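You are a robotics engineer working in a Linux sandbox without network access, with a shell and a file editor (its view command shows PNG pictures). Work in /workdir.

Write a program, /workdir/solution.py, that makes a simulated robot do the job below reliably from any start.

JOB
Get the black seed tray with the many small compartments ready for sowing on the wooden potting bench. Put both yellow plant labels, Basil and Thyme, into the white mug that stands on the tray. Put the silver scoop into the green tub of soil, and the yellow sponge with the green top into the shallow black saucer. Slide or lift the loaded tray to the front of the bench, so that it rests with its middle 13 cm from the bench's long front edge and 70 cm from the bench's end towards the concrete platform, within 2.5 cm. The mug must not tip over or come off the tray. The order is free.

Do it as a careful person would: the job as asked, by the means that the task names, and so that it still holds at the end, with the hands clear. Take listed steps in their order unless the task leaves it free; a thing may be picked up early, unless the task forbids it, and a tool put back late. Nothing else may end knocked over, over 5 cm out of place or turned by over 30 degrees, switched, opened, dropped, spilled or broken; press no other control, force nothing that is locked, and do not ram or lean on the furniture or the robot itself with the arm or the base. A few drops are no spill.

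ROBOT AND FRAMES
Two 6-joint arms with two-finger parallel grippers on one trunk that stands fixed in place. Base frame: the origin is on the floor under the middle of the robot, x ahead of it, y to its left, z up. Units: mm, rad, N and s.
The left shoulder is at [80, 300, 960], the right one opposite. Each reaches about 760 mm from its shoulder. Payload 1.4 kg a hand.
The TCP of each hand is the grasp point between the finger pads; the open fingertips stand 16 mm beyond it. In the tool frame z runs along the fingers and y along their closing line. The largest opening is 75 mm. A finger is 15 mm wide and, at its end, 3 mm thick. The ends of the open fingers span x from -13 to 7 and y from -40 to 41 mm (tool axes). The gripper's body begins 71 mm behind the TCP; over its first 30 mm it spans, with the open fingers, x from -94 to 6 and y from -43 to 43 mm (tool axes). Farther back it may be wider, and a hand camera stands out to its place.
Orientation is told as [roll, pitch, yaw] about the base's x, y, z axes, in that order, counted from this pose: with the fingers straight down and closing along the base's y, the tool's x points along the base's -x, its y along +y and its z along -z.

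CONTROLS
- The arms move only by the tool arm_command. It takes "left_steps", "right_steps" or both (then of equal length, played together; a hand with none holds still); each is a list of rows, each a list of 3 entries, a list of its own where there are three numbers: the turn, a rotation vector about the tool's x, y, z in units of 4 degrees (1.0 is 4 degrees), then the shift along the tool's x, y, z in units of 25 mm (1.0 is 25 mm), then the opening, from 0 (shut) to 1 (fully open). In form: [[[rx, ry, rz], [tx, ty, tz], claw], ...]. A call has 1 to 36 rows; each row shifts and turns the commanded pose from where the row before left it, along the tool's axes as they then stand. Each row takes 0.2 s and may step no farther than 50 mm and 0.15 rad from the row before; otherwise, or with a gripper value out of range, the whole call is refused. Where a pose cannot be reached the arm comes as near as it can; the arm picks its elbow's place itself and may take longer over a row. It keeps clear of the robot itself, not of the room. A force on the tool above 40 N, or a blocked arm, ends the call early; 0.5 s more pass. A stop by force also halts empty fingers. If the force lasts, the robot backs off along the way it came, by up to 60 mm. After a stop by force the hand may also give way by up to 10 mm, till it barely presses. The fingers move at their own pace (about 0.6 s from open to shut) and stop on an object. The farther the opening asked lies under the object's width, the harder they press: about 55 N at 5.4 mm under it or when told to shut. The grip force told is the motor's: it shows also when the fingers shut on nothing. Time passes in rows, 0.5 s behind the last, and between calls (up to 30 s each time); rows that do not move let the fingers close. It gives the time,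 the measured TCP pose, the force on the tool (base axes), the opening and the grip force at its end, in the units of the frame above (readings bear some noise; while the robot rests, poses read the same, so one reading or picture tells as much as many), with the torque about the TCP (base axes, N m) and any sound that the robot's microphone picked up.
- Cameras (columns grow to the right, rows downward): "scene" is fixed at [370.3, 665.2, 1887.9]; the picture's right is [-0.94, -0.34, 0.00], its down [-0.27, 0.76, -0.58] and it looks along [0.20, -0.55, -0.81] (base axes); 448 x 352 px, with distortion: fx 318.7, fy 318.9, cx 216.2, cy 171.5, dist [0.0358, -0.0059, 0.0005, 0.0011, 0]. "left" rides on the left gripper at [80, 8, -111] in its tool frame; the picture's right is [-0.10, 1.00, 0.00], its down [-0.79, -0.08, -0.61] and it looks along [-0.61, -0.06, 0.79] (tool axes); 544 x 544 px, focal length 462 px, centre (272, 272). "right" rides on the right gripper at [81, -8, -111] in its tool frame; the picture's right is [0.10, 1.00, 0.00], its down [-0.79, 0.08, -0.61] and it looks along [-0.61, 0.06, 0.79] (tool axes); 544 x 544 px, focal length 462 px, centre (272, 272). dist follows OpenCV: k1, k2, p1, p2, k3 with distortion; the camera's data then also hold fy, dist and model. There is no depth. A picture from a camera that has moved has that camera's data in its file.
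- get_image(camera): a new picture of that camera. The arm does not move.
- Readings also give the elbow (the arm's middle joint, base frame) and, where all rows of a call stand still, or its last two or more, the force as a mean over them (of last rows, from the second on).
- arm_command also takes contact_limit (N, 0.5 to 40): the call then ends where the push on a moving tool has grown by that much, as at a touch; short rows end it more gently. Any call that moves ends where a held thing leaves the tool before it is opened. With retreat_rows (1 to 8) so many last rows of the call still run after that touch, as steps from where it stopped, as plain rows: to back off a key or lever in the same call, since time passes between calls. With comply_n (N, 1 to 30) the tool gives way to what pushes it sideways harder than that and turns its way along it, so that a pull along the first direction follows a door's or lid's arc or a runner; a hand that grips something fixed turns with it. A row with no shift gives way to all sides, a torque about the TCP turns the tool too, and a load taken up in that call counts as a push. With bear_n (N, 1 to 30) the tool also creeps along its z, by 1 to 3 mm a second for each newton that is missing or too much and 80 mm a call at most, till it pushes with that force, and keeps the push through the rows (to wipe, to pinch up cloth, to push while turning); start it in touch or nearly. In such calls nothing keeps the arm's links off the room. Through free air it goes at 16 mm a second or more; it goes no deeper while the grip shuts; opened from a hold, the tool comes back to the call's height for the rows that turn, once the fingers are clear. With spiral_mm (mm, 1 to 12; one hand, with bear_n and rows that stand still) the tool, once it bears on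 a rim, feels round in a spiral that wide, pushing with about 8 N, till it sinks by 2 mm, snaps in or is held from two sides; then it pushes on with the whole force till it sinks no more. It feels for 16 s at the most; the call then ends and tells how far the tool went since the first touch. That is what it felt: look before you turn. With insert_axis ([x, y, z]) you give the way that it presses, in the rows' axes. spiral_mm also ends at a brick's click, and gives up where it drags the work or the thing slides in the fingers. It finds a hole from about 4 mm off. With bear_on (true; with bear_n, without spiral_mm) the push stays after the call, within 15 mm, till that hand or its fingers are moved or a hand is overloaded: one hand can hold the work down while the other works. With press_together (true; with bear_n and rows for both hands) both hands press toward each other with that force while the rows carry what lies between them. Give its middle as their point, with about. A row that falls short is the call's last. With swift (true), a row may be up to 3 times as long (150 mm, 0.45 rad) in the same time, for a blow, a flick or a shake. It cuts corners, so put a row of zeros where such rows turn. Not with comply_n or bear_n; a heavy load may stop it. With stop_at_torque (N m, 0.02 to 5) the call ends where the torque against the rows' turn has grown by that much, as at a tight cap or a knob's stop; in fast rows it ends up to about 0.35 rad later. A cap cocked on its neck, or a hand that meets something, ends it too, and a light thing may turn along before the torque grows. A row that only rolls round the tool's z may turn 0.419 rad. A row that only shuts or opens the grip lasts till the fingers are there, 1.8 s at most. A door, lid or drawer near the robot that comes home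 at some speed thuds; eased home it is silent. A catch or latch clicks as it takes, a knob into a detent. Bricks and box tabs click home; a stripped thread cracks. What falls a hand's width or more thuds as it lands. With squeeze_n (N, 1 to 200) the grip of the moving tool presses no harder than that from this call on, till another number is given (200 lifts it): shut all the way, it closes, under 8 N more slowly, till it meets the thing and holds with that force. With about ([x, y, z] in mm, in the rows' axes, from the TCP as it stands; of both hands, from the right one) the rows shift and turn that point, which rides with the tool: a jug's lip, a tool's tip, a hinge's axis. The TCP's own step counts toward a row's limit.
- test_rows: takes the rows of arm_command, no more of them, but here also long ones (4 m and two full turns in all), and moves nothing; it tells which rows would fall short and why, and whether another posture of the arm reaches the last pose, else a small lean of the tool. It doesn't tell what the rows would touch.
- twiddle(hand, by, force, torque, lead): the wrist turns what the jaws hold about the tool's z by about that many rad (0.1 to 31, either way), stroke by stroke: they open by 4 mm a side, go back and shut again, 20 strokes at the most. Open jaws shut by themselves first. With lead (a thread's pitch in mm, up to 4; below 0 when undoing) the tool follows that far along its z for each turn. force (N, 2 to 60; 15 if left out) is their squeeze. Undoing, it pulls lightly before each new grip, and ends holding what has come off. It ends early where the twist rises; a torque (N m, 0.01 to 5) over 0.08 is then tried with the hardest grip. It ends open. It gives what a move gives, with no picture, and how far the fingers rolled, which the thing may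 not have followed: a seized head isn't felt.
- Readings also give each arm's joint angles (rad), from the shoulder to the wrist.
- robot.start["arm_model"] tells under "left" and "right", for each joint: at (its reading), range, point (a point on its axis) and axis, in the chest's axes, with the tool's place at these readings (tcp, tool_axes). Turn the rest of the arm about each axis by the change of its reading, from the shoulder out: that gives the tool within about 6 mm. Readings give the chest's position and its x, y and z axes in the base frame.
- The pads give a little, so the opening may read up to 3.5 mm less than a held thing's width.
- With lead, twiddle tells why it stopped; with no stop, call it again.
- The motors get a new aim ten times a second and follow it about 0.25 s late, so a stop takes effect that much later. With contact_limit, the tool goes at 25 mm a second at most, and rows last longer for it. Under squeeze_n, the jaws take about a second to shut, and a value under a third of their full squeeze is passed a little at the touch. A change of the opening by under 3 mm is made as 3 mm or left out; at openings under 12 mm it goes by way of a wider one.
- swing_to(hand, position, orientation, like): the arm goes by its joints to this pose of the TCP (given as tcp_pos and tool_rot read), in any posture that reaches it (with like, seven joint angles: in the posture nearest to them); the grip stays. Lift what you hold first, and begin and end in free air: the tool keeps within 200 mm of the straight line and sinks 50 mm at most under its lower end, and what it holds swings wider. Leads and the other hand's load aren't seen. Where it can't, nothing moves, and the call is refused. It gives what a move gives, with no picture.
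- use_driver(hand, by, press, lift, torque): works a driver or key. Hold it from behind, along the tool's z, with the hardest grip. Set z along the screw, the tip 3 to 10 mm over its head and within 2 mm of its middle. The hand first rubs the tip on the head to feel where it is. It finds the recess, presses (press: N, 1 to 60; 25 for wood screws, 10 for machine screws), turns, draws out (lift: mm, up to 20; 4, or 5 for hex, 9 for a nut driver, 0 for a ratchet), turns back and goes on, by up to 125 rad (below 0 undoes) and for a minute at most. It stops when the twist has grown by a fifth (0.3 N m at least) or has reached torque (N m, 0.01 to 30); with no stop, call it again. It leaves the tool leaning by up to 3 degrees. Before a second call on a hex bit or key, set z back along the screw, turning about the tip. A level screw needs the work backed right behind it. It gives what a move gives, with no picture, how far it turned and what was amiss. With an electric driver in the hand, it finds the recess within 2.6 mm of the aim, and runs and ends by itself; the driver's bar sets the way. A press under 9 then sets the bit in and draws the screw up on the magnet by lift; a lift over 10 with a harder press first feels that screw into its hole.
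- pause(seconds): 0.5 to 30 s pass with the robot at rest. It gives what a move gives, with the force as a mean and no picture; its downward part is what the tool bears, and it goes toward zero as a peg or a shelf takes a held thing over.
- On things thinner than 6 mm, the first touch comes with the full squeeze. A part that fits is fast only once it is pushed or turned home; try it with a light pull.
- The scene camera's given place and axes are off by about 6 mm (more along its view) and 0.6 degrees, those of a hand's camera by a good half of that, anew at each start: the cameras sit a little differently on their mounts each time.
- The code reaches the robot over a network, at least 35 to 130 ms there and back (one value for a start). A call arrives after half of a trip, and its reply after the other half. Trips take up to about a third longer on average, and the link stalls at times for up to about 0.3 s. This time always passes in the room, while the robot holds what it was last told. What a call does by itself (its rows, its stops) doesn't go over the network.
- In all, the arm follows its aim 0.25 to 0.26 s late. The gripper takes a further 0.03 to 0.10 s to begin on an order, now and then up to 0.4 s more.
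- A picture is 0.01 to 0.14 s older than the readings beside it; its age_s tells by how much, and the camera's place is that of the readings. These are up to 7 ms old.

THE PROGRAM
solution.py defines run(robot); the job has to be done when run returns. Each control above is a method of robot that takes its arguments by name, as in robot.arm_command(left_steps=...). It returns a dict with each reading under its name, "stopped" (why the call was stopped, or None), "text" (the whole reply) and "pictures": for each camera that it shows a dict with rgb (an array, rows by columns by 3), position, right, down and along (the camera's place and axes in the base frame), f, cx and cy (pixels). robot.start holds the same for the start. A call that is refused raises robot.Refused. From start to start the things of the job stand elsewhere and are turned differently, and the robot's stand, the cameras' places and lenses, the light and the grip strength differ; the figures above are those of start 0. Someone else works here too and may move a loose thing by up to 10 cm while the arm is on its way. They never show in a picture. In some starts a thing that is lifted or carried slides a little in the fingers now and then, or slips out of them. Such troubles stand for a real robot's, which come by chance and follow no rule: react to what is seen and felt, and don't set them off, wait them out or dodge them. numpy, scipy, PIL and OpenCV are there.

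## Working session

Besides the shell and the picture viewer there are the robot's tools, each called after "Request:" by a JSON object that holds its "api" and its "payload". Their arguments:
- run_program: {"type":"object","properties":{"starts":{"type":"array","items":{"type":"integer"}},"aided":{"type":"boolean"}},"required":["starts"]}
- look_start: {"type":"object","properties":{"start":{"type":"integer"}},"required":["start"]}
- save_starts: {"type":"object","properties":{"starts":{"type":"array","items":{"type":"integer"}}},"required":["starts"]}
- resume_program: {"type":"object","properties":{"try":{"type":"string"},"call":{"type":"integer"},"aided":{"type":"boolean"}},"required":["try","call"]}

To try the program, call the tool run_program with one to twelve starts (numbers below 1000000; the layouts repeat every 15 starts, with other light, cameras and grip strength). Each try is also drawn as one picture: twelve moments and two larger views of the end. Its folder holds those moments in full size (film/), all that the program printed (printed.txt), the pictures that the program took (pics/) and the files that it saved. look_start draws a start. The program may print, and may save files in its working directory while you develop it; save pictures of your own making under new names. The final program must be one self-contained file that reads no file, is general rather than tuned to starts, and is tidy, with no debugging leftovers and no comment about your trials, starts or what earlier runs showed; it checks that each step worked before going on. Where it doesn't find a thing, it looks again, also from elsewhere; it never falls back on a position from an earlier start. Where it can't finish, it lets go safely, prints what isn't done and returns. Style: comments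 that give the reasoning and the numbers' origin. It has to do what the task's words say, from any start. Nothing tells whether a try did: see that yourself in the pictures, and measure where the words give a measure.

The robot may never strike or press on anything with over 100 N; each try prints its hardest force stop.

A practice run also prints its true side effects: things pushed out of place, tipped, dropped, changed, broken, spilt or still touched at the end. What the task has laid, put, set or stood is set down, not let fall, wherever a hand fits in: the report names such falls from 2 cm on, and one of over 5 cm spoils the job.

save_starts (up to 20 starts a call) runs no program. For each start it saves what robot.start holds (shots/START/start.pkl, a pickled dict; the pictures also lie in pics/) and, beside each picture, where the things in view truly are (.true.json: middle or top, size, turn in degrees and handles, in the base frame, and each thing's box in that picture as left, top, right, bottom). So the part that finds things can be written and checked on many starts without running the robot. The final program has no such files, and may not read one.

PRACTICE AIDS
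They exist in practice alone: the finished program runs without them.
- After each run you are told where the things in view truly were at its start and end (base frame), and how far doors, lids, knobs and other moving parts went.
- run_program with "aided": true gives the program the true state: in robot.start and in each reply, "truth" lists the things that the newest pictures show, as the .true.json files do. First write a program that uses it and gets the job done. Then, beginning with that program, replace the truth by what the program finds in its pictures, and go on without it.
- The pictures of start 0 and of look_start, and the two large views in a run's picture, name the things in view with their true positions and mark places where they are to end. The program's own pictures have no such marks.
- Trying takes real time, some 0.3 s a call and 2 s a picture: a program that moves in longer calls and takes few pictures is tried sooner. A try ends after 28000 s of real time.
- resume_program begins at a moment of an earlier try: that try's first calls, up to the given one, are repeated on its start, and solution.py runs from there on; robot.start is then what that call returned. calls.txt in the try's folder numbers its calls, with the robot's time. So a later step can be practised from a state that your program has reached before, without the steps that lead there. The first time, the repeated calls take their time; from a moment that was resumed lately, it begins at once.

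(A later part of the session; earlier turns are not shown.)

```bash
cd /workdir/dev; cat src/e_find.py src/f_plan.py
```

```text
# ---------------------------------------------------------------- finding things

def silhouette(view, things):
    mask = np.zeros(view.free.shape, np.uint8)
    for thing in things:
        for body in thing.bodies():
            hull = cv2.convexHull(np.round(view.project(body) * 16).astype(np.int32))
            if thing.colour == "rim":
                cv2.polylines(mask, [hull], True, 1, 3, shift=4)
            else:
                cv2.fillConvexPoly(mask, hull, 1, shift=4)
    return mask


def without(views, things):
    """Copies of pictures that leave out where the things stand."""
    copies = [copy.copy(view) for view in views]
    for view in copies:
        view.free = view.free * (1 - cv2.dilate(silhouette(view, things), disc(3)))
    return copies


def evidence(view, kind):
    """For each pixel, 1 if it speaks for this kind of thing, down to -1 if against it."""
    def like(colour):
        return view.likeness[colour].astype(np.float32) / 255

    if kind is Mug:
        image = like("rim")
    elif kind is Label:              # closed over the lettering
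        image = 2 * cv2.morphologyEx(like("yellow"), cv2.MORPH_CLOSE, disc(2)) - 1
    elif kind in (Tray, Saucer):     # their glints, and what is in or over them, say little
        image = like("black") - like("wood") - 0.2 * (like("silver") + like("sponge"))
    elif kind in (Tub, Sponge):      # nor do the soil, or the sheen on the sponge's top
        image = like(kind.colour) - like("wood") - 0.2 * like("metal")
    elif kind is Scoop:              # much of it mirrors the wood
        image = 1.35 * np.minimum(1.5 * like("silver"), 1) - 0.35
    else:
        image = 2 * like(kind.colour) - 1
    return image * view.free


def seen_share(view, thing):
    """How much of a thing's outline lies in the free part of a picture."""
    return float(view.sample(view.free, np.vstack(thing.bodies())[None]).mean())


def best_views(views, thing, count=5):
    def worth(view):
        return seen_share(view, thing) / np.linalg.norm(view.c - at(thing.xy, thing.z)) * (0.2 + view.located)
    return [view for view in sorted(views, key=worth, reverse=True)[:count] if seen_share(view, thing) > 0.15]


def climb(score, start, steps, finest):
    """Maximises a score by steps along each coordinate, halving them down to a share finest."""
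    best, value, scale = np.array(start, float), score(np.array(start, float)), 1.0
    while scale >= finest:
        before = value
        for k in np.nonzero(steps)[0]:
            for sign in (1, -1):
                trial = best.copy()
                trial[k] += sign * scale * steps[k]
                if (result := score(trial)) > value:
                    best, value = trial, result
                    break
        if value == before:
            scale /= 2
    return best, value


def covered(things, views, images):
    return sum(cv2.sumElems(cv2.copyTo(image, silhouette(view, things)))[0] for view, image in zip(views, images))


def fit(things, views, step=4.0, leaning=False):
    """Shifts and turns things of one kind till they cover the most evidence; gives that too.
    Leaning ones may also rise and tip."""
    kind = type(things[0])
    steps = step * np.tile([1, 1, leaning, leaning, leaning, kind.period > 0], len(things))
    by, value = 0 * steps, 0.0

    def moved(by):
        return [thing.moved(*each) for thing, each in zip(things, by.reshape(-1, 2, 3))]

    def on_lines(by):
        points = moved(by)[0].to_world(kind.lines[1])[None]
        return sum(view.sample(image, points).sum() for view, image in zip(views, images))

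    if kind is not Mug:
        images = [evidence(view, kind) for view in views]
        by, value = climb(lambda by: covered(moved(by), views, images), by, steps, 0.06)
    for sigma in (8, 4, 2) if kind.lines else ():
        images = [blur(view.likeness[kind.lines[0]], sigma) for view in views]
        by, value = climb(on_lines, by, steps * sigma / 8, 0.1)
    return moved(by), value


def agreement(things, views):
    """1 if the things' colour fills their silhouettes and ends there, about 0 for a chance place."""
    inner, outer = [], []
    for view in views:
        image, mask = evidence(view, type(things[0])), silhouette(view, things)
        inner.append(image[(mask & view.free) > 0])
        outer.append(image[(cv2.dilate(mask, disc(12)) - cv2.dilate(mask, disc(3))) & view.free > 0])
    inner, outer = np.concatenate(inner + [[]]), np.concatenate(outer + [[]])
    if min(len(inner), len(outer)) < 150:
        return 0.0
    return float(inner.mean() - outer.mean()) / (1 if isinstance(things[0], Mug) else 2)


def overlaid(views, images, points):
    """The mean of images at points; each counts by how finely it shows a level there."""
    total, weight = 0.0, 0.3
    for view, image in zip(views, images):
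        sharp = np.minimum(1e3 * (view.c[2] - BENCH_Z) / np.linalg.norm(points - view.c, axis=2) ** 2, 4) ** 2
        total += view.sample(image, points) * sharp
        weight += view.sample(view.free.astype(np.float32), points) * sharp
    return (total / weight).astype(np.float32)


def candidates(kind, views, centre, half, taken, count):
    """The places where a kind's ground plan best matches all pictures laid over each other,
    leaving out those that other things have taken."""
    sample = kind((0, 0, 0))
    points = np.vstack(sample.bodies())
    reach = np.linalg.norm(points[:, :2], axis=1).max() + 15
    step = 2.0 if kind in (Label, Mug) else 4.0
    grid = Grid(centre, np.add(half, reach), step)
    images = [blur(evidence(view, kind), 1.5) for view in views]
    # A tall thing smears away from the cameras at its foot, and towards them at its top.
    levels = points[:, 2].mean() + np.array([-0.8, 0.8]) * points[:, 2].std()
    fused = np.minimum(*(overlaid(views, images, grid.points(z)) for z in levels))
    fused -= fused.min()
    level = grid.points(sample.z)
    patch = Grid((0, 0), step * (int(reach / step) + 0.5), step).points(sample.z) + [step / 2, step / 2, 0]
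    found, vacant = [], (np.abs(level[..., :2] - centre[:2]) < half).all(2)
    for thing in taken:
        vacant &= thing.outside(level, flat=True) > 0
    for yaw in np.arange(0, kind.period or 1, 8):
        gap = kind((0, 0, yaw)).outside(patch, flat=True)
        if kind is Mug:
            gap = np.abs(np.linalg.norm(patch[..., :2], axis=2) - 43) - 3
        inside, ring = gap < 0, (gap > 2) & (gap < 14)
        match = vacant * cv2.filter2D(fused, -1, inside / inside.sum() - 0.5 * ring / ring.sum(),
                                      borderType=cv2.BORDER_CONSTANT)
        for row, column in np.argwhere((match == cv2.dilate(match, disc(4))) & (match > 0.6 * match.max())):
            found.append((match[row, column], kind((*grid.to_world((column, row)), yaw))))
    chosen = []
    for _, thing in sorted(found, key=lambda item: -item[0]):
        if all(np.linalg.norm(thing.xy - other.xy) > 12
               or abs(wrap(thing.yaw - other.yaw, kind.period or 1)) > 20 for other in chosen):
            chosen.append(thing)
        if len(chosen) == count:
            break
    return chosen


def find(kind, views, centre, half, taken):
    """The best match of a kind within half of centre, and its agreement."""
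    best = None, 0.0
    for guess in candidates(kind, views, centre, half, taken, 4):
        some = best_views(views, guess)
        things = fit([guess], some)[0]
        quality = agreement(things, some)
        if quality > best[1] and (np.abs(things[0].xy - centre[:2]) < np.add(half, 20)).all():
            best = things[0], quality
    if kind is Sponge and best[0]:       # one that has slipped may lean on the saucer's rim
        some = best_views(views, best[0])
        things = fit(best[:1], some, leaning=True)[0]
        if (quality := agreement(things, some)) > best[1] + 0.1:
            best = things[0], quality
    return best


def find_labels(views, centre, half, taken, count):
    """One label, or two that may lie across each other, and their agreement."""
    guesses = candidates(Label, views, centre, half, taken, 3 if count == 1 else 30)
    if not guesses:
        return [], 0.0
    groups = []
    for first in guesses[:4]:
        some = best_views(views, first, 4)
        images = [evidence(view, Label) for view in some]
        masks = {id(guess): [silhouette(view, [guess]) for view in some] for guess in guesses}

        def added(other):
            return sum(image[theirs > mine].sum() for image, theirs, mine
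                       in zip(images, masks[id(other)], masks[id(first)]))

        partners = sorted((other for other in guesses if other is not first), key=added, reverse=True)
        groups += [[first]] if count == 1 else [[first, other] for other in partners[:2]]
    some = list({id(view): view for group in groups[:1] for label in group
                 for view in best_views(views, label, 3)}.values())
    labels = max((fit(group, some, 2.0) for group in groups), key=lambda result: result[1], default=[[]])[0]
    return labels, min((agreement(labels, best_views(views, label, 3)) for label in labels), default=0.0)


def filled(vessel, kind, views):
    """The share of a vessel's mouth that shows a kind's colour, in the pictures that see it best."""
    mouth, rim = vessel.hollow[1::2]
    points = Grid(vessel.xy, mouth, 2.0).points(vessel.z + rim)
    points = points[np.linalg.norm(points[..., :2] - vessel.xy, axis=2) < mouth - 4][None]
    shares = []
    for view in best_views(views, vessel):
        if (seen := view.sample(view.free, points)).mean() > 0.3:
            shares.append(view.sample(view.likeness[kind.colour], points).sum() / 255 / seen.sum())
    note("filled", vessel.name, np.array(shares) * 100)
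    return float(np.mean(shares)) if shares else 0.0


def find_corner(views):
    """The bench's front corner at the robot's left, as a flat pose whose yaw points to the back.

    Along an edge the light board meets the dark below it: at the board's top, or, where a camera
    looks at that side of it, at its underside."""
    grid = Grid((600, 100), (250, 750), 2.0)
    points, steps = grid.points(BENCH_Z), []
    for axis, inward in ((0, 1), (1, -1)):
        total, seen = 0, 1.0
        for view in views:
            level = points - BOARD * UP * (inward * (points[..., axis:axis + 1] - view.c[axis]) > 0)
            free = cv2.erode(view.sample(view.free, level) * view.resolves(level), disc(3))
            light = blur(np.log(view.sample(blur(view.rgb[..., 0], 0.8), level) + 12), 1)
            total = total + np.clip(inward * np.gradient(light, axis=1 - axis), -0.08, 0.08) * free
            seen = seen + free
        steps.append((total / seen).astype(np.float32))

    def line_scores(image, points):
        cells = grid.to_cell(points).astype(np.float32)
        return cv2.remap(image, cells[..., 0], cells[..., 1], cv2.INTER_LINEAR).sum(1)

    best = -np.inf, None
    depths, widths = np.arange(370.0, 600), np.arange(430.0, 820)
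    for yaw in np.arange(-12, 12.1, 0.25):
        back, left = heading(yaw), heading(yaw + 90)
        front = line_scores(steps[0], depths[:, None, None] * back + np.arange(-600, 600, 4)[:, None] * left)
        along = depths[front.argmax()] + np.arange(0, 300, 4)
        end = line_scores(steps[1], widths[:, None, None] * left + along[:, None] * back)
        if front.max() + end.max() > best[0]:
            corner = depths[front.argmax()] * back + widths[end.argmax()] * left
            best = front.max() + end.max(), at(corner, yaw), min(front.max() / 300, end.max() / 75)
    return best[1:]


def edge_shown(label, other, views):
    """How plainly a label's edge shows where it crosses the other: only the upper one's does."""
    points = Grid(label.xy, 60, 0.5).points(label.z + 3)
    gap = label.outside(points, flat=True)
    edge = points[(np.abs(gap) < 0.25) & (other.outside(points, flat=True) < -2)]
    if len(edge) < 10:
        return 0.0
    normal = np.stack([label.outside(edge + step, flat=True) - label.outside(edge - step, flat=True)
                       for step in np.eye(3) / 2], -1)
    across = edge[:, None] + normal[:, None] * np.arange(-2.5, 2.6, 0.5)[:, None]
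    contrasts = []
    for view in views:
        seen = view.sample(view.free, across).min(1) > 0
        if seen.mean() > 0.5:
            profile = view.sample(blur(view.rgb, 0.5).sum(2), across[seen])
            profile = cv2.blur(profile, (1, 7))
            contrasts.append(np.percentile(profile[:, :5].max(1) - profile[:, 3:].min(1), 35))
    return float(np.mean(contrasts)) if contrasts else 0.0


def fit_held(grip, view, tool):
    """The grip as a picture of the hand shows it. Between flat fingers a thing can only slide along
    them and turn about their closing line; a slide is believed if it explains the picture far better."""
    image = evidence(view, grip.kind)

    def slid(by):
        return grip._replace(pose=compose(grip.pose, (np.array([by[0], 0, by[1]]), turn(1, np.radians(by[2])))))

    def shown(by):
        return [grip.kind.in_space(slid(by).frame(tool))]

    def score(by):       # where the picture leaves a slide open, it is taken to be small
        return covered(shown(by), [view], [image]) - 40 * np.abs(by).sum()

    by = max((climb(score, (0, 0, angle), np.full(3, 4.0), 0.1) for angle in (0, -20, 20)),
             key=lambda result: result[1])[0]
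    before, after = (agreement(shown(each), [view]) for each in (np.zeros(3), by))
    note("hold", view.opening, by, before, after)
    return slid(by) if after > max(grip.kind.enough, before + 0.12) else grip


# ---------------------------------------------------------------- planning

# The functions of this part give (cost, option) pairs; a cost of 1 is about a degree off the best.

def label_grips(label, others, side):
    """A flat label can only be pinched by its edges, with the fingertips on the bench: across the
    stem, along the head beside the stem, or across the head. The last grip of the list serves when
    the head points at the robot, and takes the label into the mug head first."""
    azimuth = bearing(at(label.xy, 0) - SWIVEL[side])
    for yaw, place, opening, width, cost in ((0, (0, 0), 26, 11, 10), (90, (35, -19), 48, 35.5, 0),
                                             (-90, (35, 19), 48, 35.5, 0), (0, (39, 0), 75, 62, 15),
                                             (180, (-36, 0), 26, 11, 70)):
        # The wrist is softest in the arm's plane: fingers far apart in it may miss the 2 mm edge.
        cost += 0.8 * width * abs(np.sin(np.radians(label.yaw + yaw - azimuth)))
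        for tilt in range(-15, 46, 5):
            R = attitude(yaw, tilt)
            corners = np.array([[-8, 0, 15.5], [6, 0, 15.5]]) @ R.T
            touch = corners[corners[:, 2].argmin()] if abs(tilt) > 5 else corners.mean(0)
            grip = Grip(Label, (at(place, -corners[:, 2].min()) - at(touch, 0), R), opening, width)
            # The fingers' way over the bench should not cross the other label.
            p, R = grip.tool(label.frame())
            way = p + np.array([(x, sign * y / 2, 15) for x in (-8, 6) for sign in (1, -1)
                                for y in (width + 2, (width + opening) / 2, opening + 6)]) @ R.T
            crowded = any((other.outside(way, flat=True) < 1).any() for other in others)
            yield cost + abs(tilt) + 150 * crowded, grip


def label_places(grip, mug, side, second):
    """Where a label may be let go. It leans away from the robot, and settles that way; so the
    first goes in further back and the second in front of it."""
    head_first = grip.pose[1][0, 0] > 0.5
    azimuth = bearing(at(mug.xy, 0) - SWIVEL[side])
    for yaw, steep, gap in itertools.product(range(-45, 46, 15), range(60, 91, 5), (5, 15, 25, 35, 45)):
        R = turn(2, np.radians(azimuth + yaw)) @ turn(1, -np.radians(steep))
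        run = (75 - gap) / np.tan(np.radians(steep))         # from its foot to the rim's height
        ahead = (-6 if second else 2) - 0.25 * run if head_first else (-13 if second else 2) - 0.5 * run
        foot = at(mug.xy, mug.z + Mug.hollow[2] + gap) + ahead * heading(azimuth + yaw)
        yield abs(steep - 75) + abs(yaw) / 3 + 0.7 * gap, (foot + 52.5 * R[:, 0], R @ turn(2, np.pi * head_first))


def sponge_grips():
    """Across its width. Being soft and light, it gives way to fingers that stand a little askew."""
    for flip, tilt, roll, askew, back in itertools.product((0, 180), range(0, 56, 5), (0, -10, 10),
                                                           (0, -10, 10), (0, 12, 24)):
        R = turn(2, np.radians(flip + askew)) @ turn(0, np.radians(roll)) @ attitude(0, tilt)
        yield (abs(tilt - 35) + 2 * abs(roll) + 3 * abs(askew) + back,
               Grip(Sponge, (at(-back * heading(flip), 21 + abs(roll) / 2), R), 75, 60))


def sponge_places(grip, saucer, side):
    square = bearing(at(saucer.xy, 0) - SWIVEL[side]) - bearing(-grip.pose[1][:, 0])
    for yaw in range(-60, 61, 10):
        yield abs(yaw), (at(saucer.xy, saucer.z + Saucer.hollow[2]), turn(2, np.radians(square + yaw)))


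def scoop_grips():
    """Across the handle. That is round, so the hand may lean to either side of it."""
    for flip, tilt, roll, u in itertools.product((0, 180), range(-20, 51, 10), range(-40, 41, 10), (45, 60, 75)):
        R = turn(1, -SCOOP_RISE) @ turn(0, np.radians(roll)) @ attitude(flip, tilt)
        yield (abs(tilt - 15) / 3 + abs(roll) / 2 + (u - 45) / 2,
               Grip(Scoop, (np.array([u, 0, 15.5 + u * SCOOP_RISE]) - 3 * R[:, 2], R), 46, 18))


def scoop_places(tub):
    """The scoop is longer than the tub is wide: its tip stands on the soil, 60 mm from the middle,
    and its handle lies on the opposite rim, or comes to lie there."""
    for yaw, pitch, roll in itertools.product(range(0, 360, 15), (24, 28, 32), (0, -12, 12, -24, 24)):
        R = turn(2, np.radians(yaw)) @ turn(1, -np.radians(pitch)) @ turn(0, np.radians(roll))
        tip = at(tub.xy, tub.z + Tub.hollow[2]) - 60 * heading(yaw)
        yield 3 * (pitch - 24) + abs(roll), (tip + 109 * R[:, 0], R)


def tray_grips(tray, mug, way):
    """On a rib or the rim, with the fingertips 14 mm deep in the cells beside it. The tray follows
    best if the pull goes through the middle of its weight, most of which is the mug's."""
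    across = np.cross(UP, way) / np.linalg.norm(way)
    cells_u, cells_v = (Tray.ribs_u[1:] + Tray.ribs_u[:-1]) / 2, (Tray.ribs_v[1:] + Tray.ribs_v[:-1]) / 2
    ribs = [(u, v, yaw) for u in cells_u for v in Tray.ribs_v for yaw in (0, 180)]
    ribs += [(u, v, yaw) for u in Tray.ribs_u for v in cells_v for yaw in (90, -90)]
    for (u, v, yaw), tilt in itertools.product(ribs, range(0, 51, 5)):
        R = attitude(yaw, tilt)
        lever = (tray.to_world([u, v, 0]) - at((tray.xy + 2 * mug.xy) / 3, 0)) @ across
        yield (abs(lever) + abs(tilt - 25) / 2,
               Grip(Tray, (np.array([u, v, 38]) - 15 * R[:, 2] + tilt / 10 * heading(yaw), R), 32, 10))
```

```bash
cd /workdir/dev; head -c 29000 src/g_job.py
```

```text
# ---------------------------------------------------------------- the job

# Poses of the left hand (x, y, z, yaw, tilt, spin) whose pictures overlap and together cover the
# bench as far as the arm reaches; the right hand takes their mirror images. The spun ones look
# down more steeply, and the middle ones see the same grain as the other hand.
SWEEP = [(380, 510, 1075, 32, 22, 0), (430, 350, 1075, 8, 22, 0), (420, 180, 1075, -16, 22, 0),
         (400, 30, 1075, -25, 26, 0), (420, -80, 1070, -42, 44, 20), (430, -50, 1080, -43, 40, 100),
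         (490, 130, 1090, -22, 35, 100), (510, 330, 1090, 4, 35, 100), (470, 500, 1090, 26, 35, 90),
         (500, 400, 1090, 13, 35, -100), (500, 210, 1090, -12, 35, -100)]
# Later sweeps go higher, over what has been put in mug and tub, and look from a little elsewhere.
SWEEP_SHIFTS = [0, (-15, 0, 25, 0, 5, 0), (-20, 20, 25, 3, 5, 0), (-25, -15, 25, -3, 6, 0)]
PARKED = (330, 400, 1060, 20, 18, 0)
HOVER = 60                       # how far a hand stands back from its grip to look at the thing
SOME = 0.012                     # share of a vessel's mouth from which a thing shows in it
TRAY_GOAL = (130, -700, 0)       # from the bench's corner, as the job gives it


def own_pose(hand, place, shift=0):
    sign = 1 if hand.side == "left" else -1
    x, y, z, yaw, tilt, spin = np.add(place, shift)
    return hand.to_true((np.array([x, sign * y, z], float), attitude(sign * yaw, tilt, sign * spin)))


class Job:
    def __init__(self, robot):
        self.hands = self.right, self.left = Hand(robot, "right"), Hand(robot, "left")
        self.things, self.corner = {}, None
        self.under = []          # the second label, while things[Label] is the upper one
        self.in_mug = 0
        self.shifts = itertools.chain(SWEEP_SHIFTS[:1], itertools.cycle(SWEEP_SHIFTS[1:]))

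    def other(self, hand):
        return self.left if hand is self.right else self.right

    def obstacles(self, *but):
        roomy = {Mug: FullMug, Tub: Tub if Scoop in self.things else FullTub}
        found = [roomy.get(kind, kind)(thing.pose)
                 for kind, thing in self.things.items() if kind not in (Label, *but)]
        return found + ([] if self.corner is None else [Backdrop(self.corner)])

    def go(self, hand, pose, near=None, step=32):
        """Travels clear of everything; near is a kind that is given only the room it really takes."""
        other = self.other(hand)
        obstacles = self.obstacles(near) + ([self.things[near]] if near else [])
        hand.travel(pose, obstacles + [Arm(other, other.pose())], step)

    def park(self, hand):
        if distance(hand.pose(), own_pose(hand, PARKED))[0] > 20:
            self.go(hand, own_pose(hand, PARKED))

    def rise(self, hand):
        """Straight up, out of whatever the hand is in and above the tub's rim."""
        pose, balls, obstacles = hand.pose(), hand.balls(), self.obstacles()
        for lift in range(0, 160, 10):
            if room(shifted(pose, (lift - 85) * UP), balls, []) > 10 < room(shifted(pose, lift * UP), balls, obstacles):
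                break
        if lift:
            hand.move(shifted(pose, lift * UP), step=12)

    def let_go(self, hand):
        opening, hand.held = hand.held.opening, None
        hand.grip(opening)
        hand.advance(shifted(backed_off(hand.pose(), 50), 25 * UP), step=10)
        hand.grip(75, rest=2)

    def clear(self, hand):
        """Puts back what a hand still holds, and parks it."""
        if hand.held and hand.still_holds():
            self.rise(hand)
            self.go(hand, shifted(hand.taken_at, 45 * UP), step=22)
            hand.settle(shifted(hand.taken_at, 15 * UP))
            hand.advance(shifted(hand.taken_at, -5 * UP), step=4)
            self.let_go(hand)
        elif hand.claw == 0:             # it may be shut on the tray
            hand.grip(hand.opening + 20)
        self.rise(hand)
        self.park(hand)
        if hand.astray():
            hand.aim = hand.reading()
            self.park(hand)
        if hand.claw < 1:
            hand.grip(75)

    def clear_hands(self):
        """The higher hand goes first; if it is boxed in, it goes again after the other."""
        first, second = sorted(self.hands, key=lambda hand: -hand.pose()[0][2])
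        with contextlib.suppress(Failed):
            self.clear(first)
        self.clear(second)
        self.clear(first)

    # ------------------------------------------------------------ looking

    def survey_bench(self):
        """Finds everything afresh, and gives the pictures."""
        survey, shift = Survey(), next(self.shifts)
        self.things, self.under, self.corner = {}, [], None
        for hand in self.hands:
            hand.survey, hand.bias = survey, np.zeros(3)
        for hand in self.hands:
            for place in SWEEP:
                hand.travel(own_pose(hand, place, shift), [])
                hand.look()
            hand.travel(own_pose(hand, PARKED), [])
            survey.calibrate_mount(hand.side)
        survey.anchor()
        views = list(survey.views)
        corner, sharpness = find_corner(views)
        note("corner", corner, sharpness, sum(view.located for view in views))
        if sharpness < 0.015:            # a true edge gives twice that or more
            raise Failed("the bench's corner was not found")
        self.corner, survey.front = corner, corner[0] + 25
        self.locate_all(views)
        return views

    def locate_all(self, views):
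        centre, half = Thing(self.corner).to_world([190, -620, 0]), (185, 580)
        for kind in (Tray, Mug, Tub, Saucer, Brush):
            self.locate(kind, views, centre, half)
        # In the black saucer the sponge stands out less than a heap of labels does on the wood.
        if not (self.shows_in(Saucer, Sponge, views) and self.locate(Sponge, views, self.things[Saucer].xy, 60)):
            self.locate(Sponge, views, centre, half)
        if not self.shows_in(Tub, Scoop, views):
            self.locate(Scoop, views, centre, half)
        if Mug in self.things:
            self.in_mug = max(self.in_mug, 1) if self.shows_in(Mug, Label, views) else 0
        self.locate(Label, views, centre, half)

    def shows_in(self, vessel, kind, views):
        return vessel in self.things and filled(self.things[vessel], kind, views) > SOME

    def need(self, *kinds):
        for kind in kinds:
            if kind not in self.things:
                raise Failed(f"the {kind.name} was not found")

    def locate(self, kind, views, centre, half):
        """Finds a thing afresh, or forgets it; tells which."""
        self.things.pop(kind, None)
        taken = [self.things[other] for other in (Tray, Tub) if other in self.things and kind is not Mug]
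        if kind is not Label:
            thing, quality = find(kind, views, centre, half, taken)
            note(kind.name, thing and thing.pose, quality)
            if quality > kind.enough:
                self.things[kind] = thing
            return kind in self.things
        self.under = []
        views = without(views, [self.things[other] for other in (Sponge, Tray, Tub) if other in self.things]
                        + [thing for thing in self.obstacles() if isinstance(thing, FullMug)])
        for count in range(max(1, 2 - self.in_mug), 0, -1):
            labels, quality = find_labels(views, centre, half, taken, count)
            note("labels", [label.pose for label in labels], quality)
            if quality > Label.enough:
                some = best_views(views, labels[0], 3)
                if count == 2 and edge_shown(*labels, some) < edge_shown(*labels[::-1], some):
                    labels.reverse()
                self.things[Label], *self.under = labels
                self.in_mug = min(self.in_mug, 2 - count)
                return True
        return False

    def viewpoint(self, hand, point, arms, turned=None):
        """A pose, clear of the other arm, whose camera has a point in the free part of its picture,
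        from near and steep above, and with the hand spun about as asked."""
        sight = MOUNT_AXES[hand.side] @ [0, -0.29, 0.957]            # the ray to row 130
        azimuth, options = bearing(point - SWIVEL[hand.side]), []
        for yaw, tilt, spin, away in itertools.product(range(-60, 61, 20), range(0, 85, 7),
                                                       range(-100, 101, 25), (380, 450, 520)):
            R = attitude(azimuth + yaw, tilt, spin)
            p = point - R @ (away * sight + MOUNT_PLACE[hand.side])
            cost = np.degrees(np.arccos(-(R @ sight)[2])) + away / 10
            if p[0] > 280:
                options.append((cost + (0 if turned is None else 0.15 * abs(spin - turned)), (p, R)))
        balls, obstacles = hand.balls(), self.obstacles()
        return cheapest(options, hand.strain, lambda pose: tight(room(pose, balls, obstacles), 30, 31),
                        lambda pose: tight(min(Arm(hand, pose).gap(arm) for arm in arms), 40, 80))[1]

    def watch(self, vessel, hand, *poses):
        """Posts the other hand's camera over a vessel, clear of a hand that will take these poses.
        The flat saucer shows to the hand that fills it."""
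        eye = self.other(hand)
        if vessel is Saucer:
            return self.park(eye)
        arms = [Arm(hand, pose) for pose in (hand.pose(), *poses)]
        post = self.viewpoint(eye, self.things[vessel].to_world([0, 0, vessel.hollow[3]]), arms)
        if post is None:
            raise Failed(f"the {vessel.name} cannot be watched")
        self.go(eye, post)

    def look(self, hand):
        other, hidden = self.other(hand), np.zeros((0, 4))
        if hand.held:
            hidden = placed(hand.held.load(), hand.pose())
        return hand.look(np.vstack([hidden, Arm(other, other.pose()).balls]))

    def search(self, hand, kind):
        """Looks for a thing from three sides, as far round its last place as it may have been moved."""
        old, other, views = self.things[kind], self.other(hand), []
        for shift, turned in (((-50, 0, 0), 0), ((20, 60, 0), -100), ((20, -60, 0), 100)):
            pose = self.viewpoint(hand, at(old.xy, old.z) + shift, [Arm(other, other.pose())], turned)
            if pose is not None:
                self.go(hand, pose)
                views.append(self.look(hand))
        for each in (Tray, Mug) if kind in (Tray, Mug) else (kind,):
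            if not self.locate(each, views, self.things[each].xy, 140):
                raise Failed(f"the {each.name} is not where it was")

    def seen_again(self, hand, kind, within):
        """A thing as a new picture shows it, if that is still where it was."""
        old, view = self.things[kind], self.look(hand)
        if kind is Scoop:
            view.hide(placed(Handle.blade, old.frame()))
            note("confirm handle", agreement([Handle(old.pose)], [view]))
            return old if agreement([Handle(old.pose)], [view]) > Handle.still else None
        before = [old] + (self.under if kind is Label else [])
        after = fit(before, [view], 2.0)[0]
        quality, shift = agreement(after, [view]), np.linalg.norm(after[0].xy - old.xy)
        note("confirm", kind.name, after[0].pose - old.pose, agreement(before, [view]), quality, view.located)
        if quality > kind.still and shift < within:
            return after[0]
        # Where only a short piece of its outline shows, the fit may wander without gaining anything.
        if shift < 3 * within and agreement(before, [view]) > max(kind.still, 0.85 * quality):
            return old
        return None

    # ------------------------------------------------------------ taking and putting

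    def taking(self, hand, grip, thing):
        """The surcharge on a grip for the reach and the room that it needs."""
        pose, kind = grip.tool(thing.frame()), grip.kind
        if (cost := hand.strain(pose, backed_off(pose, HOVER))) < np.inf:
            cost += tight(room(pose, hand_balls(grip.opening), self.obstacles(kind), bench=False), 2, 12)
            cost += tight(room(pose, BODY, self.obstacles(kind) + [thing]), 4, 12)
        return cost

    def placing(self, hand, grip, vessel, frames):
        """The cost of the best of the given places in a vessel, and the tool's poses in and above it."""
        balls, load = hand_balls(grip.opening), grip.load()
        obstacles = self.obstacles(grip.kind, type(vessel)) + [vessel]

        def poses(frame):
            inside = grip.tool(frame)
            lowest = (inside[0][2] + load[:, :3] @ inside[1][2] - load[:, 3]).min()
            return inside, shifted(inside, (vessel.z + vessel.hollow[3] + 20 - lowest) * UP)

        return cheapest([(cost, poses(frame)) for cost, frame in frames], lambda way: hand.strain(*way),
                        lambda way: tight(room(way[0], balls, obstacles), 2, 8),
                        lambda way: tight(room(shifted(way[0], 10 * UP), load, [vessel]), 2, 8))

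    def take(self, plan):
        """Shuts a hand on a thing; plan() gives the hand and the grip for where it now lies."""
        sure = False     # once a search finds it unmoved, that counts for more than a close look
        for _ in range(4):
            hand, grip = plan()
            kind = grip.kind
            note("plan", hand.side, kind.name, grip.pose[0], np.degrees(Rotation.from_matrix(grip.pose[1] @ FINGERS_DOWN).as_euler("yxz")))
            self.go(hand, backed_off(grip.tool(self.things[kind].frame()), HOVER))
            seen = self.seen_again(hand, kind, 12)
            thing = self.things[kind] = seen or self.things[kind]
            if seen or sure:
                pose = grip.tool(thing.frame())
                over = shifted(pose, kind.clear * UP)
                hand.grip(grip.opening, rest=1)
                hand.move(over)
                hand.settle(over)
                hand.advance(shifted(pose, -kind.press * UP), step=4)
                state(hand, "touch")
                if kind.press:
                    hand.level()
                else:
                    hand.settle(pose, 3.0, 2)
                state(hand, "down")
                if sure or self.seen_again(hand, kind, 8):
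                    hand.grip(0, rest=8, squeeze_n=kind.squeeze)
                    state(hand, "shut")
                    if abs(hand.opening - grip.width) < kind.give:
                        return hand, grip
                    hand.grip(grip.opening)
                hand.move(over, step=6)
                hand.move(backed_off(pose, HOVER))
            hand.grip(75, rest=2)
            self.park(self.other(hand))
            self.search(hand, kind)
            sure = np.linalg.norm(self.things[kind].xy - thing.xy) < 6
        raise Failed(f"the {kind.name} could not be gripped")

    def drag(self, kind, grip_cost):
        """Draws a flat thing that no grip can take to a better place, under the shut fingertips."""
        thing, obstacles, balls = self.things[kind], self.obstacles(kind), hand_balls(0)
        hand = self.left if thing.xy[1] > 0 else self.right
        labels = [self.things[Label], *self.under] if kind is not Label and Label in self.things else []

        def needs(*poses):
            if (cost := hand.strain(*poses)) < np.inf:
                cost += tight(min(room(pose, balls, obstacles, bench=False) for pose in poses), 2, 10)
            return cost

        starts = []
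        for top, yaw, tilt in itertools.product(kind.tops, range(-80, 81, 20), range(kind.drag_tilt, 9, -5)):
            touch = thing.to_world(top)
            R = attitude(bearing(touch - SWIVEL[hand.side]) + yaw, tilt)
            start = touch - R @ [6, 0, 15.5], R
            cost = abs(yaw) / 4 + tilt / 5 + np.linalg.norm(np.subtract(top, kind.tops[0])) / 4
            starts.append((cost + needs(start, backed_off(start, HOVER)), start))
        starts = sorted(starts, key=lambda option: option[0])[:25]

        def press(way):
            return cheapest(starts, lambda start: needs(*straight(start, shifted(start, way), 25)))

        def free(way):
            now = room(thing.frame(), kind.balls, obstacles + labels, bench=False)
            frames = straight(thing.frame(), shifted(thing.frame(), way), 15)
            depth = (placed(kind.balls, frames[-1])[:, :3] - at(self.corner, 0)) @ heading(self.corner[2])
            gap = min(room(frame, kind.balls, obstacles + labels, bench=False) for frame in frames)
            return tight(depth.min(), 15, 35) + tight(gap, min(now - 1, 5), 6)

        ways = [(length / 6, length * heading(yaw)) for length in (40, 80, 120, 160) for yaw in range(0, 360, 20)]
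        way = cheapest(ways, free, lambda way: press(way)[0], lambda way: grip_cost(kind(thing.pose + way)))[1]
        if way is None:
            raise Failed(f"the {kind.name} is out of reach")
        start = press(way)[1]
        note("drag", kind.name, way, np.degrees(np.arccos(-start[1][2, 2])))
        self.park(self.other(hand))
        self.go(hand, backed_off(start, HOVER))
        if self.seen_again(hand, kind, 8):
            hand.grip(0, squeeze_n=10)
            hand.move(shifted(start, 12 * UP))
            hand.settle(shifted(start, 12 * UP))
            hand.advance(shifted(start, -10 * UP), step=4)
            state(hand, "pressed")
            hand.advance(shifted(hand.pose(), way), step=6)
            state(hand, "dragged")
            hand.move(shifted(start, way + 40 * UP), step=8)
            hand.grip(75)
            self.things[kind] = kind(thing.pose + way)
        self.search(hand, kind)

    def check_hold(self, hand, by_sight=True):
        """Makes sure that the hand still holds its thing, and sees whether that has slid."""
        grip = hand.held
        if not hand.still_holds():
            raise Failed(f"the {grip.kind.name} slipped out")
        if by_sight and grip.kind is not Scoop:      # its blade fills the picture and has no outline there
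            view = hand.look()
            hand.held = fit_held(grip, view, hand.survey.tool_of(view))

    def put(self, kind, vessel, grips, places):
        """Takes a thing with the hand that suits, and lets it go in a vessel.
        grips(thing, side) and places(grip, side) give the ways to do each."""
        self.need(kind, vessel)
        known = {}

        def placing(hand, grip):
            key = hand.side, grip.pose[0].tobytes(), grip.pose[1].tobytes()
            if key not in known:
                known[key] = self.placing(hand, grip, self.things[vessel], places(grip, hand.side))
            return known[key]

        def best_grip(thing):
            options = [(cost, (hand, grip)) for hand in self.hands for cost, grip in grips(thing, hand.side)]
            return cheapest(options, lambda option: self.taking(*option, thing), lambda option: placing(*option)[0])

        def plan():
            for dragged in itertools.count():
                if option := best_grip(self.things[kind])[1]:
                    break
                if dragged == 3 or kind is Scoop:
                    raise Failed(f"no grip takes the {kind.name} into the {vessel.name}")
                self.drag(kind, lambda thing: best_grip(thing)[0])
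            hand, pose = option[0], option[1].tool(self.things[kind].frame())
            self.watch(vessel, hand, pose, backed_off(pose, HOVER), *placing(*option)[1])
            return option

        def way_in():
            if poses := placing(hand, hand.held)[1] or placing(hand, grip)[1]:
                return poses
            raise Failed(f"the {vessel.name} is out of reach")

        def carry():
            self.go(hand, way_in()[1], vessel, step=22)
            self.check_hold(hand)

        hand, grip = self.take(plan)
        eye = hand if vessel is Saucer else self.other(hand)
        hand.held, hand.taken_at = grip, grip.tool(self.things.pop(kind).frame())
        hand.move(shifted(hand.taken_at, 45 * UP), step=6)
        self.check_hold(hand)
        carry()
        if not self.seen_again(eye, vessel, 10):
            self.search(self.other(hand), vessel)
            known.clear()
            self.watch(vessel, hand, *way_in())
            carry()
        inside, above = way_in()
        self.in_mug += kind is Label     # even if it slips now, unless a survey finds it elsewhere
        hand.settle(above)
        state(hand, "above")
        check(self, "above", hand, vessel)
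        hand.advance(shifted(inside, 15 * UP), step=8)
        hand.settle(shifted(inside, 15 * UP))
        hand.advance(shifted(inside, -kind.seat * UP), step=4)
        self.check_hold(hand, by_sight=False)
        state(hand, "inside")
        self.let_go(hand)
        shown = self.shows_in(vessel, kind, [self.look(eye)])
        check(self, "released", hand, vessel)
        if not shown:
            raise Failed(f"the {kind.name} does not show in the {vessel.name}")

    # ------------------------------------------------------------ the steps

    def put_sponge(self):
        self.put(Sponge, Saucer, lambda *_: sponge_grips(),
                 lambda grip, side: sponge_places(grip, self.things[Saucer], side))

    def put_labels(self):
        while self.in_mug < 2:
            self.put(Label, Mug, lambda label, side: label_grips(label, self.under, side),
                     lambda grip, side: label_places(grip, self.things[Mug], side, self.in_mug))
            if self.under:
                self.things[Label] = self.under.pop()

    def put_scoop(self):
        self.put(Scoop, Tub, lambda *_: scoop_grips(), lambda *_: scoop_places(self.things[Tub]))

    def tray_way(self):
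        return at(Thing(self.corner).to_world(TRAY_GOAL)[:2] - self.things[Tray].xy, 0)

    def plan_slide(self):
        tray, way = self.things[Tray], self.tray_way()

        def arriving(option):
            hand, grip = option
            end = shifted(grip.tool(tray.frame()), way)
            return (hand.strain(end, backed_off(end, HOVER))
                    + tight(room(end, hand_balls(grip.opening), self.obstacles(Tray, Mug)), 5, 15))

        options = [(cost, (hand, grip)) for cost, grip in tray_grips(tray, self.things[Mug], way)
                   for hand in self.hands]
        option = cheapest(options, lambda option: self.taking(*option, tray), arriving)[1]
        if option is None:
            raise Failed("the tray is out of reach")
        self.park(self.other(option[0]))
        return option

    def slide_tray(self):
        self.need(Tray, Mug)
        hand, grip = self.take(self.plan_slide)
        way = self.tray_way()
        end = shifted(grip.tool(self.things[Tray].frame()), way)
        for _ in range(3):               # the tool trails by the tray's friction
            missing = at(end[0] - hand.pose()[0], 0)
            if np.linalg.norm(missing) > 3:
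                hand.advance(shifted(hand.pose(), missing), step=7)
        state(hand, "slid")
        hand.relax()
        state(hand, "relaxed")
        for kind in (Tray, Mug):
            self.things[kind] = kind(self.things[kind].pose + way)
        hand.grip(grip.opening)
        hand.move(shifted(end, 25 * UP), step=6)
        hand.move(backed_off(end, HOVER))
        hand.grip(75, rest=2)
        self.search(hand, Tray)
        note("tray way", self.tray_way())
        if not self.tray_in_place():
            raise Failed("the tray did not arrive")

    def near(self, a, b, within):
        things = self.things
        return a in things and b in things and np.linalg.norm(things[a].xy - things[b].xy) < within

    def tray_in_place(self):
        """Half of the 25 mm that the job allows is kept for the errors of the survey."""
        return self.near(Tray, Mug, 120) and np.linalg.norm(self.tray_way()) < 12

    def undone(self, views):
        """The steps that a survey shows still to be done, each with what is amiss."""
        checks = [(self.put_sponge, self.near(Sponge, Saucer, 45), "the sponge is not in the saucer"),
                  (self.put_labels, self.in_mug == 2, "the labels are not both known to be in the mug"),
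                  (self.put_scoop, self.shows_in(Tub, Scoop, views), "the scoop is not in the tub"),
                  (self.slide_tray, self.tray_in_place(), "the tray with the mug is not in its place")]
        return {step: amiss for step, done, amiss in checks if not done}


def run(robot):
    """Looks the bench over and does what is undone; again after any trouble, and to check the end."""
    job, tries = Job(robot), collections.Counter()
    undone = {None: "the bench could not be looked over"}
    for _ in range(12):
        try:
            job.clear_hands()
            undone = job.undone(job.survey_bench())
            steps = [step for step in undone if tries[step] < 4]
            if not steps:
                break
            # A step that failed waits for the others, which may clear its way; the tray comes last.
            for step in sorted(steps, key=lambda step: (step == job.slide_tray, tries[step])):
                tries[step] += 1
                step()
                del undone[step]
                job.clear_hands()
        except Failed as reason:
            print(f"Looking again, as {reason}.")
    try:
        job.clear_hands()
    except Failed as reason:
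        print(f"The hands are not clear, as {reason}.")
    print(f"Not done: {'; '.join(undone.values())}." if undone else "The job is done.")
```

```bash
cd /workdir; ls runs/022_start64; grep -v "^ *$" runs/022_start64/debug.txt | cut -c1-220 | head -150; cat runs/022_start64/printed.txt | tail -10
```

```text
calls.txt
debug.txt
film
film.png
log.pkl
pics
printed.txt
seen.pkl
solution.py
corner [439.9 624.8   0.8] 0.029450588 22
tray [ 595.7   81.  -173.1] 0.77
mug [579.8  36.7   0. ] 0.45
tub [642.2 417.4   0. ] 0.85
saucer [ 629.7 -342.9    0. ] 0.96
brush [ 538.  -552.7   90. ] 0.7
filled saucer [0. 0. 0. 0. 0.]
sponge [ 644.3 -118.6  123. ] 0.97
filled tub [0.  0.  0.1 0.2 0. ]
scoop [479.5 442.9  85. ] 0.57
filled mug [0. 0. 0.]
labels [array([ 495.1, -216.3,   15.4]), array([ 509.3, -164.4,   91.6])] 0.95
survey at 107.3 in_mug 0 [([510.0, -170.0, 881.0], 1.0, 0, [880.0, 882.0]), ([494.0, -221.0, 883.0], -76.0, 0, [882.0, 884.0])]
filled tub [0.  0.  0.1 0.2 0. ]
MISLED saucer [-89.2  22.    0. ]
drag sponge [-40.  -69.3   0. ] 45.0
confirm sponge [-1.2  0.1 -1.4] 0.94 0.97 True
pressed t 142.3 true [ 640.2 -119.9  922.8] read-aim [2.1 0.2 0.8] [0.2 0.2 0.1] roll 0.0 F [7.5, 2.5, 2.2] open 0.0 38.8 None []
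dragged t 146.1 true [ 603.5 -184.5  924.1] read-aim [5.6 4.9 2.1] [ 0.4 -0.7  0.3] roll -0.1 F [6.6, 2.2, 1.6] open 0.0 39.2 None []
sponge [ 605.6 -180.8  133. ] 0.98
plan right sponge [-0.  0. 21.] [-50.   0. 180.]
confirm sponge [ 0.   0.  -0.5] 0.78 0.79 True
touch t 178.9 true [ 605.5 -181.5  895.2] read-aim [0.  0.6 0.7] [-0.6  0.4 -0.2] roll -0.9 F [6.2, 4.2, 1.7] open 74.8 0.1 None []
down t 181.6 true [ 606.5 -181.1  898.2] read-aim [ 0.9 -0.4 -6.3] [-0.6  0.5 -0. ] roll 0.0 F [13.3, 6.9, 0.9] open 74.8 0.1 None []
confirm sponge [ 4.9 -2.2  0. ] 0.89 0.91 False
shut t 185.6 true [ 605.4 -180.5  897.9] read-aim [ 0.6  0.1 -6.6] [-0.6  0.5  0.1] roll 0.0 F [0.7, -0.7, 0.2] open 53.6 5.4 None []
hold 53.6 [1.  4.5 0.5] 0.75 0.88
hold 53.6 [ 0.  -0.5  0. ] 0.76 0.76
confirm saucer [ 89.8 -21.    0. ] -0.19 0.75 True
saucer [ 631.5 -341.9    0. ] 0.7
hold 53.6 [-1. -1. -1.] 0.72 0.71
above t 249.4 true [ 635.  -341.7  941.5] read-aim [-0.1  1.7  3.8] [ 0.  -0.6  0.4] roll 0.0 F [-5.8, 0.7, -1.5] open 53.6 5.5 None []
  above truth [(array([ 5.,  3., 61.]), None, None)] believed [ 0.8  0.4 44.2]
inside t 255.7 true [ 635.4 -341.7  900.6] read-aim [ 2.7  2.5 10. ] [ 0.1 -0.8  0.5] roll 0.0 F [-0.9, 0.9, 2.3] open 53.6 5.1 None []
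filled saucer [50.]
  released truth [(array([ 5.,  2., 20.]), None, None)] believed None
MISLED tray [-20.4 -57.3   0. ]
plan right label [40.8  0.  16.5] [-15.   0.  -0.]
confirm label [ 0.5  1.  -0.3] 0.96 0.97 True
touch t 287.0 true [ 535.5 -204.3  895.6] read-aim [ 2.3 -1.1 15.2] [-0.  -0.8 -0. ] roll 0.1 F [7.5, 1.4, 7.5] open 74.8 0.0 None []
down t 287.0 true [ 535.5 -204.3  895.6] read-aim [ 2.3 -1.1 15.2] [-0.  -0.8 -0. ] roll 0.1 F [7.5, 1.4, 7.5] open 74.8 0.0 None []
confirm label [ 0.5  0.2 -0.4] 0.97 0.97 True
shut t 290.9 true [ 535.5 -203.7  895.5] read-aim [ 2.3 -0.2 14.8] [ 0.2 -1.3  0. ] roll 0.2 F [1.8, -0.4, 6.7] open 61.2 13.6 None []
Looking again, as the right arm was stopped: stopped in row 12 (right hand): the held thing left the tool; the commanded pose is now the measured one.
corner [437.9 623.8   0.8] 0.027574508 22
tray [ 594.6   81.3 -173.1] 0.76
mug [578.5  36.6   0. ] 0.41
tub [641.  417.3   0. ] 0.87
saucer [ 628.7 -342.7    0. ] 0.63
brush [ 536.2 -547.7   91. ] 0.71
filled saucer [56.2 78.9 65.2 68.  68.9]
sponge [ 636.  -338.1  176.5] 0.52
filled tub [0.  0.  0.  0.  0.1]
scoop [478.  441.9  84.8] 0.56
filled mug [0. 0. 0. 0.]
labels [array([ 491.6, -216.3,   17.1]), array([ 508.1, -164.6,   91.5])] 0.95
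survey at 413.3 in_mug 0 [([509.0, -170.0, 881.0], 1.0, 0, [880.0, 882.0]), ([492.0, -221.0, 883.0], -74.0, 0, [882.0, 884.0])]
filled tub [0.  0.  0.  0.  0.1]
MISLED tub [ 37.5 -37.2   0. ]
plan left scoop [73.6  1.4 28.8] [-29.7 -29.6  -4.8]
confirm handle 0.66
touch t 449.6 true [486.  517.1 914.5] read-aim [-1.5  1.   5.1] [-0.1 -0.5 -0.2] roll -30.1 F [-0.5, -0.3, 1.9] open 46.0 0.1 None []
down t 450.9 true [484.3 515.9 909.9] read-aim [-0.9  1.3  5.3] [-0.1 -0.5 -0.2] roll -29.7 F [0.0, -1.2, 2.1] open 46.0 0.2 None []
confirm handle 0.62
shut t 453.9 true [483.7 517.3 910.9] read-aim [-0.7  1.   5. ] [-0.  -0.5 -0.1] roll -29.7 F [-1.5, 0.7, 1.6] open 20.8 51.0 None []
Looking again, as the left arm was stopped: stopped in row 4 (left hand): the held thing left the tool; the commanded pose is now the measured one.
corner [437.9 622.8   0.8] 0.031584173 21
tray [ 594.5   82.3 -173. ] 0.78
mug [578.2  37.1   0. ] 0.35
tub [639.7 418.8   0. ] 0.84
saucer [ 629.7 -340.7    0. ] 0.65
brush [ 537.5 -546.7   91.2] 0.73
filled saucer [56.2 62.5 64.1 79.1 73. ]
sponge [ 636.8 -337.4  174.2] 0.51
filled tub [0.1 0.  0.2 0.  0. ]
scoop [506.8 444.1  72. ] 0.57
filled mug [0. 0. 0. 0.]
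labels [array([ 492.2, -215.4,   17.9]), array([ 508.5, -163.4,   91.7])] 0.95
survey at 575.3 in_mug 0 [([509.0, -170.0, 881.0], 1.0, 0, [880.0, 882.0]), ([492.0, -221.0, 883.0], -74.0, 0, [882.0, 884.0])]
filled tub [0.1 0.  0.2 0.  0. ]
plan right label [40.8  0.  16.5] [-15.   0.  -0.]
confirm label [ 0.   1.4 -1.1] 0.95 0.98 True
touch t 609.0 true [ 532.1 -200.9  894.7] read-aim [-2.  -1.1 11. ] [ 0.4 -0.5 -0.4] roll 0.1 F [8.2, 1.0, 6.3] open 74.4 0.0 None []
down t 609.0 true [ 532.1 -200.9  894.7] read-aim [-2.  -1.1 11. ] [ 0.4 -0.5 -0.4] roll 0.1 F [8.2, 1.0, 6.3] open 74.4 0.0 None []
confirm label [ 0.2 -0.1 -0.1] 0.96 0.97 True
shut t 613.0 true [ 532.2 -199.7  895.5] read-aim [-2.1  0.1 11. ] [ 0.6 -0.7 -0.4] roll 0.2 F [5.6, 1.7, 5.1] open 61.2 14.1 None []
hold 61.2 [-2.  1.  1.] 0.73 0.79
hold 61.2 [-4.  2.  2.] 0.69 0.98
confirm mug [0.5 1.1 0. ] 0.29 0.32 True
above t 628.7 true [ 581.    38.  1128.3] read-aim [-3.1 -4.2  8.2] [ 0.2 -0.3 -0.4] roll 0.1 F [-2.0, -0.8, 0.0] open 61.2 13.8 None []
  above truth [(array([ -72., -200.,    1.]), 0, [880.0, 882.0]), (array([  3.,   1., 203.]), 75, [1032.0, 1134.0])] believed [  5.4   2.6 200.6]
inside t 638.5 true [ 579.6   38.8 1043.8] read-aim [-2.3 -2.5 10.2] [ 0.7 -0.7 -0.5] roll 0.1 F [0.4, -0.2, 1.3] open 61.2 13.2 None []
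filled mug [34.9]
  released truth [(array([ -72., -200.,    1.]), 0, [880.0, 882.0]), (array([-1., -4., 96.]), 52, [933.0, 1020.0])] believed None
plan right label [35.  17.2 16.5] [-15.   0. -90.]
confirm label [ 0.1  0.4 -0.4] 0.97 0.97 True
touch t 664.3 true [ 492.6 -127.8  895.1] read-aim [-1.8 -0.3 10.7] [ 0.5 -0.9 -0.5] roll 0.2 F [2.2, 1.1, 3.9] open 48.0 0.1 None []
down t 664.3 true [ 492.6 -127.8  895.1] read-aim [-1.8 -0.3 10.7] [ 0.5 -0.9 -0.5] roll 0.2 F [2.2, 1.1, 3.9] open 48.0 0.1 None []
confirm label [ 0.1 -0.4 -0.1] 0.94 0.94 True
shut t 668.0 true [ 493.5 -127.8  895.4] read-aim [-1.3  0.  10.7] [ 0.5 -1.  -0.4] roll 0.1 F [-3.1, -0.6, 2.6] open 35.2 9.7 None []
hold 35.2 [ 0.  -2.5  0. ] 0.79 0.91
hold 35.2 [  0.   13.5 -41.5] 0.2 0.19
confirm mug [0.8 1.4 0. ] 0.24 0.27 True
above t 684.4 true [ 558.8   45.3 1118.1] read-aim [-4.9 -2.9  2.8] [-0.1 -0.7  0. ] roll 75.2 F [-3.7, -2.9, -1.4] open 35.2 9.3 None []
  above truth [(array([ -7.,  -2., 204.]), 75, [1033.0, 1135.0]), (array([-1., -4., 96.]), 52, [933.0, 1020.0])] believed [ -4.1  -2.5 200.1]
inside t 690.8 true [ 560.    45.8 1057.3] read-aim [-3.5 -2.5  7.5] [ 0.3 -0.8 -0.4] roll 75.1 F [0.4, 0.8, 1.5] open 35.2 9.5 None []
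filled mug [65.4]
  released truth [(array([ -1.,   9., 103.]), 86, [923.0, 1044.0]), (array([ 0., -4., 96.]), 52, [933.0, 1020.0])] believed None
plan left scoop [74.2  1.9 28.7] [-20.9 -39.5  -7. ]
confirm handle 0.69
touch t 741.5 true [528.3 515.4 911.2] read-aim [ 0.2 -0.1  6.9] [ 0.4 -0.7 -0.2] roll -39.7 F [-0.7, 0.3, 1.7] open 45.6 0.0 None []
down t 741.5 true [528.3 515.4 911.2] read-aim [ 0.2 -0.1  6.9] [ 0.4 -0.7 -0.2] roll -39.7 F [-0.7, 0.3, 1.7] open 45.6 0.0 None []
confirm handle 0.62
shut t 744.5 true [527.3 517.9 910.4] read-aim [0.  0.1 6.2] [ 0.3 -0.7 -0.1] roll -39.8 F [-0.4, 0.0, 1.2] open 21.2 51.3 None []
confirm tub [0.6 0.1 0. ] 0.83 0.83 True
above t 760.6 true [ 614.4  511.  1083.6] read-aim [ -1.1   0.7 -19.5] [-0.5  3.2 -0.1] roll -32.3 F [7.3, 1.5, 2.7] open 21.2 51.1 None []
  above truth [(array([ -6.,  32., 158.]), 27, [969.0, 1107.0])] believed [ -9.6  38.4 147.2]
inside t 771.4 true [617.2 512.  997.1] read-aim [-0.7 -0.8  6.4] [ 0.1 -0.2 -0.1] roll -34.6 F [1.2, 0.8, 2.5] open 21.2 50.8 None []
filled tub [20.1]
  released truth [(array([ 0., 36., 72.]), 26, [883.0, 1021.0])] believed None
MISLED tray [55.5 47.8  0. ]
plan right tray [138.1 105.   50.3] [-35.   0. 180.]
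confirm tray [-57.6 -47.1   0.9] -0.09 0.61 True
tray [594.7  82.    7.5] 0.69
mug [578.7  37.8   0. ] 0.5
plan left tray [ 21.  105.   49.5] [-40.   0.  -0.]
confirm tray [-0.9  0.8 -0.3] 0.77 0.88 True
touch t 836.4 true [600.8 189.7 929.5] read-aim [-1.7 -1.5  3.7] [ 0.4 -0.1  0.1] roll 0.3 F [2.4, -0.9, 1.9] open 31.6 0.1 None []
down t 836.4 true [600.8 189.7 929.5] read-aim [-1.7 -1.5  3.7] [ 0.4 -0.1  0.1] roll 0.3 F [2.4, -0.9, 1.9] open 31.6 0.1 None []
confirm tray [-4.4 -0.2 -3.5] 0.26 0.9 True
shut t 840.5 true [600.7 188.1 928.4] read-aim [-1.3 -2.1  2.4] [-0.2 -0.1  0.1] roll -0.3 F [0.0, 0.3, 0.1] open 10.8 19.8 None []
slid t 849.2 true [586.   30.3 930.2] read-aim [ 8.5 -3.8  4.7] [-2.  -1.4  0.8] roll -2.2 F [7.4, -3.2, 1.3] open 10.4 10.1 None []
relaxed t 850.5 true [586.4  30.4 930.2] read-aim [0.4 0.1 0. ] [-0.3 -0.1  0.4] roll -2.5 F [0.0, 0.2, 0.5] open 10.4 9.8 None []
tray [ 585.   -72.2 -172.2] 0.76
mug [ 569.1 -118.6    0. ] 0.49
tray way [-8.  -3.3  0. ]
corner [440.8 625.8   0.8] 0.034209568 22
tray [586.5 -73.5   8.3] 0.79
mug [ 569.5 -119.3    0. ] 0.39
tub [643.7 419.9   0. ] 0.7
saucer [ 631.4 -342.6    0. ] 0.64
brush [ 538.9 -552.6   91. ] 0.7
filled saucer [56.8 65.5 78.6 65.3 61.7]
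sponge [ 637.8 -338.6  176. ] 0.53
filled tub [20.  36.8 18.  35.1 40.1]
filled mug [85.9 95.2 76.8 83.4 73.9]
labels [array([ 649.8, -333.8, -176. ])] 0.0
survey at 980.0 in_mug 2 [([567.0, -117.0, 983.0], -90.0, 86, [923.0, 1044.0]), ([568.0, -129.0, 976.0], -58.0, 52, [933.0, 1020.0])]
filled tub [20.  36.8 18.  35.1 40.1]
The job is done.
Looking again, as the right arm was stopped: stopped in row 12 (right hand): the held thing left the tool; the commanded pose is now the measured one.
Looking again, as the left arm was stopped: stopped in row 4 (left hand): the held thing left the tool; the commanded pose is now the measured one.
The job is done.
```

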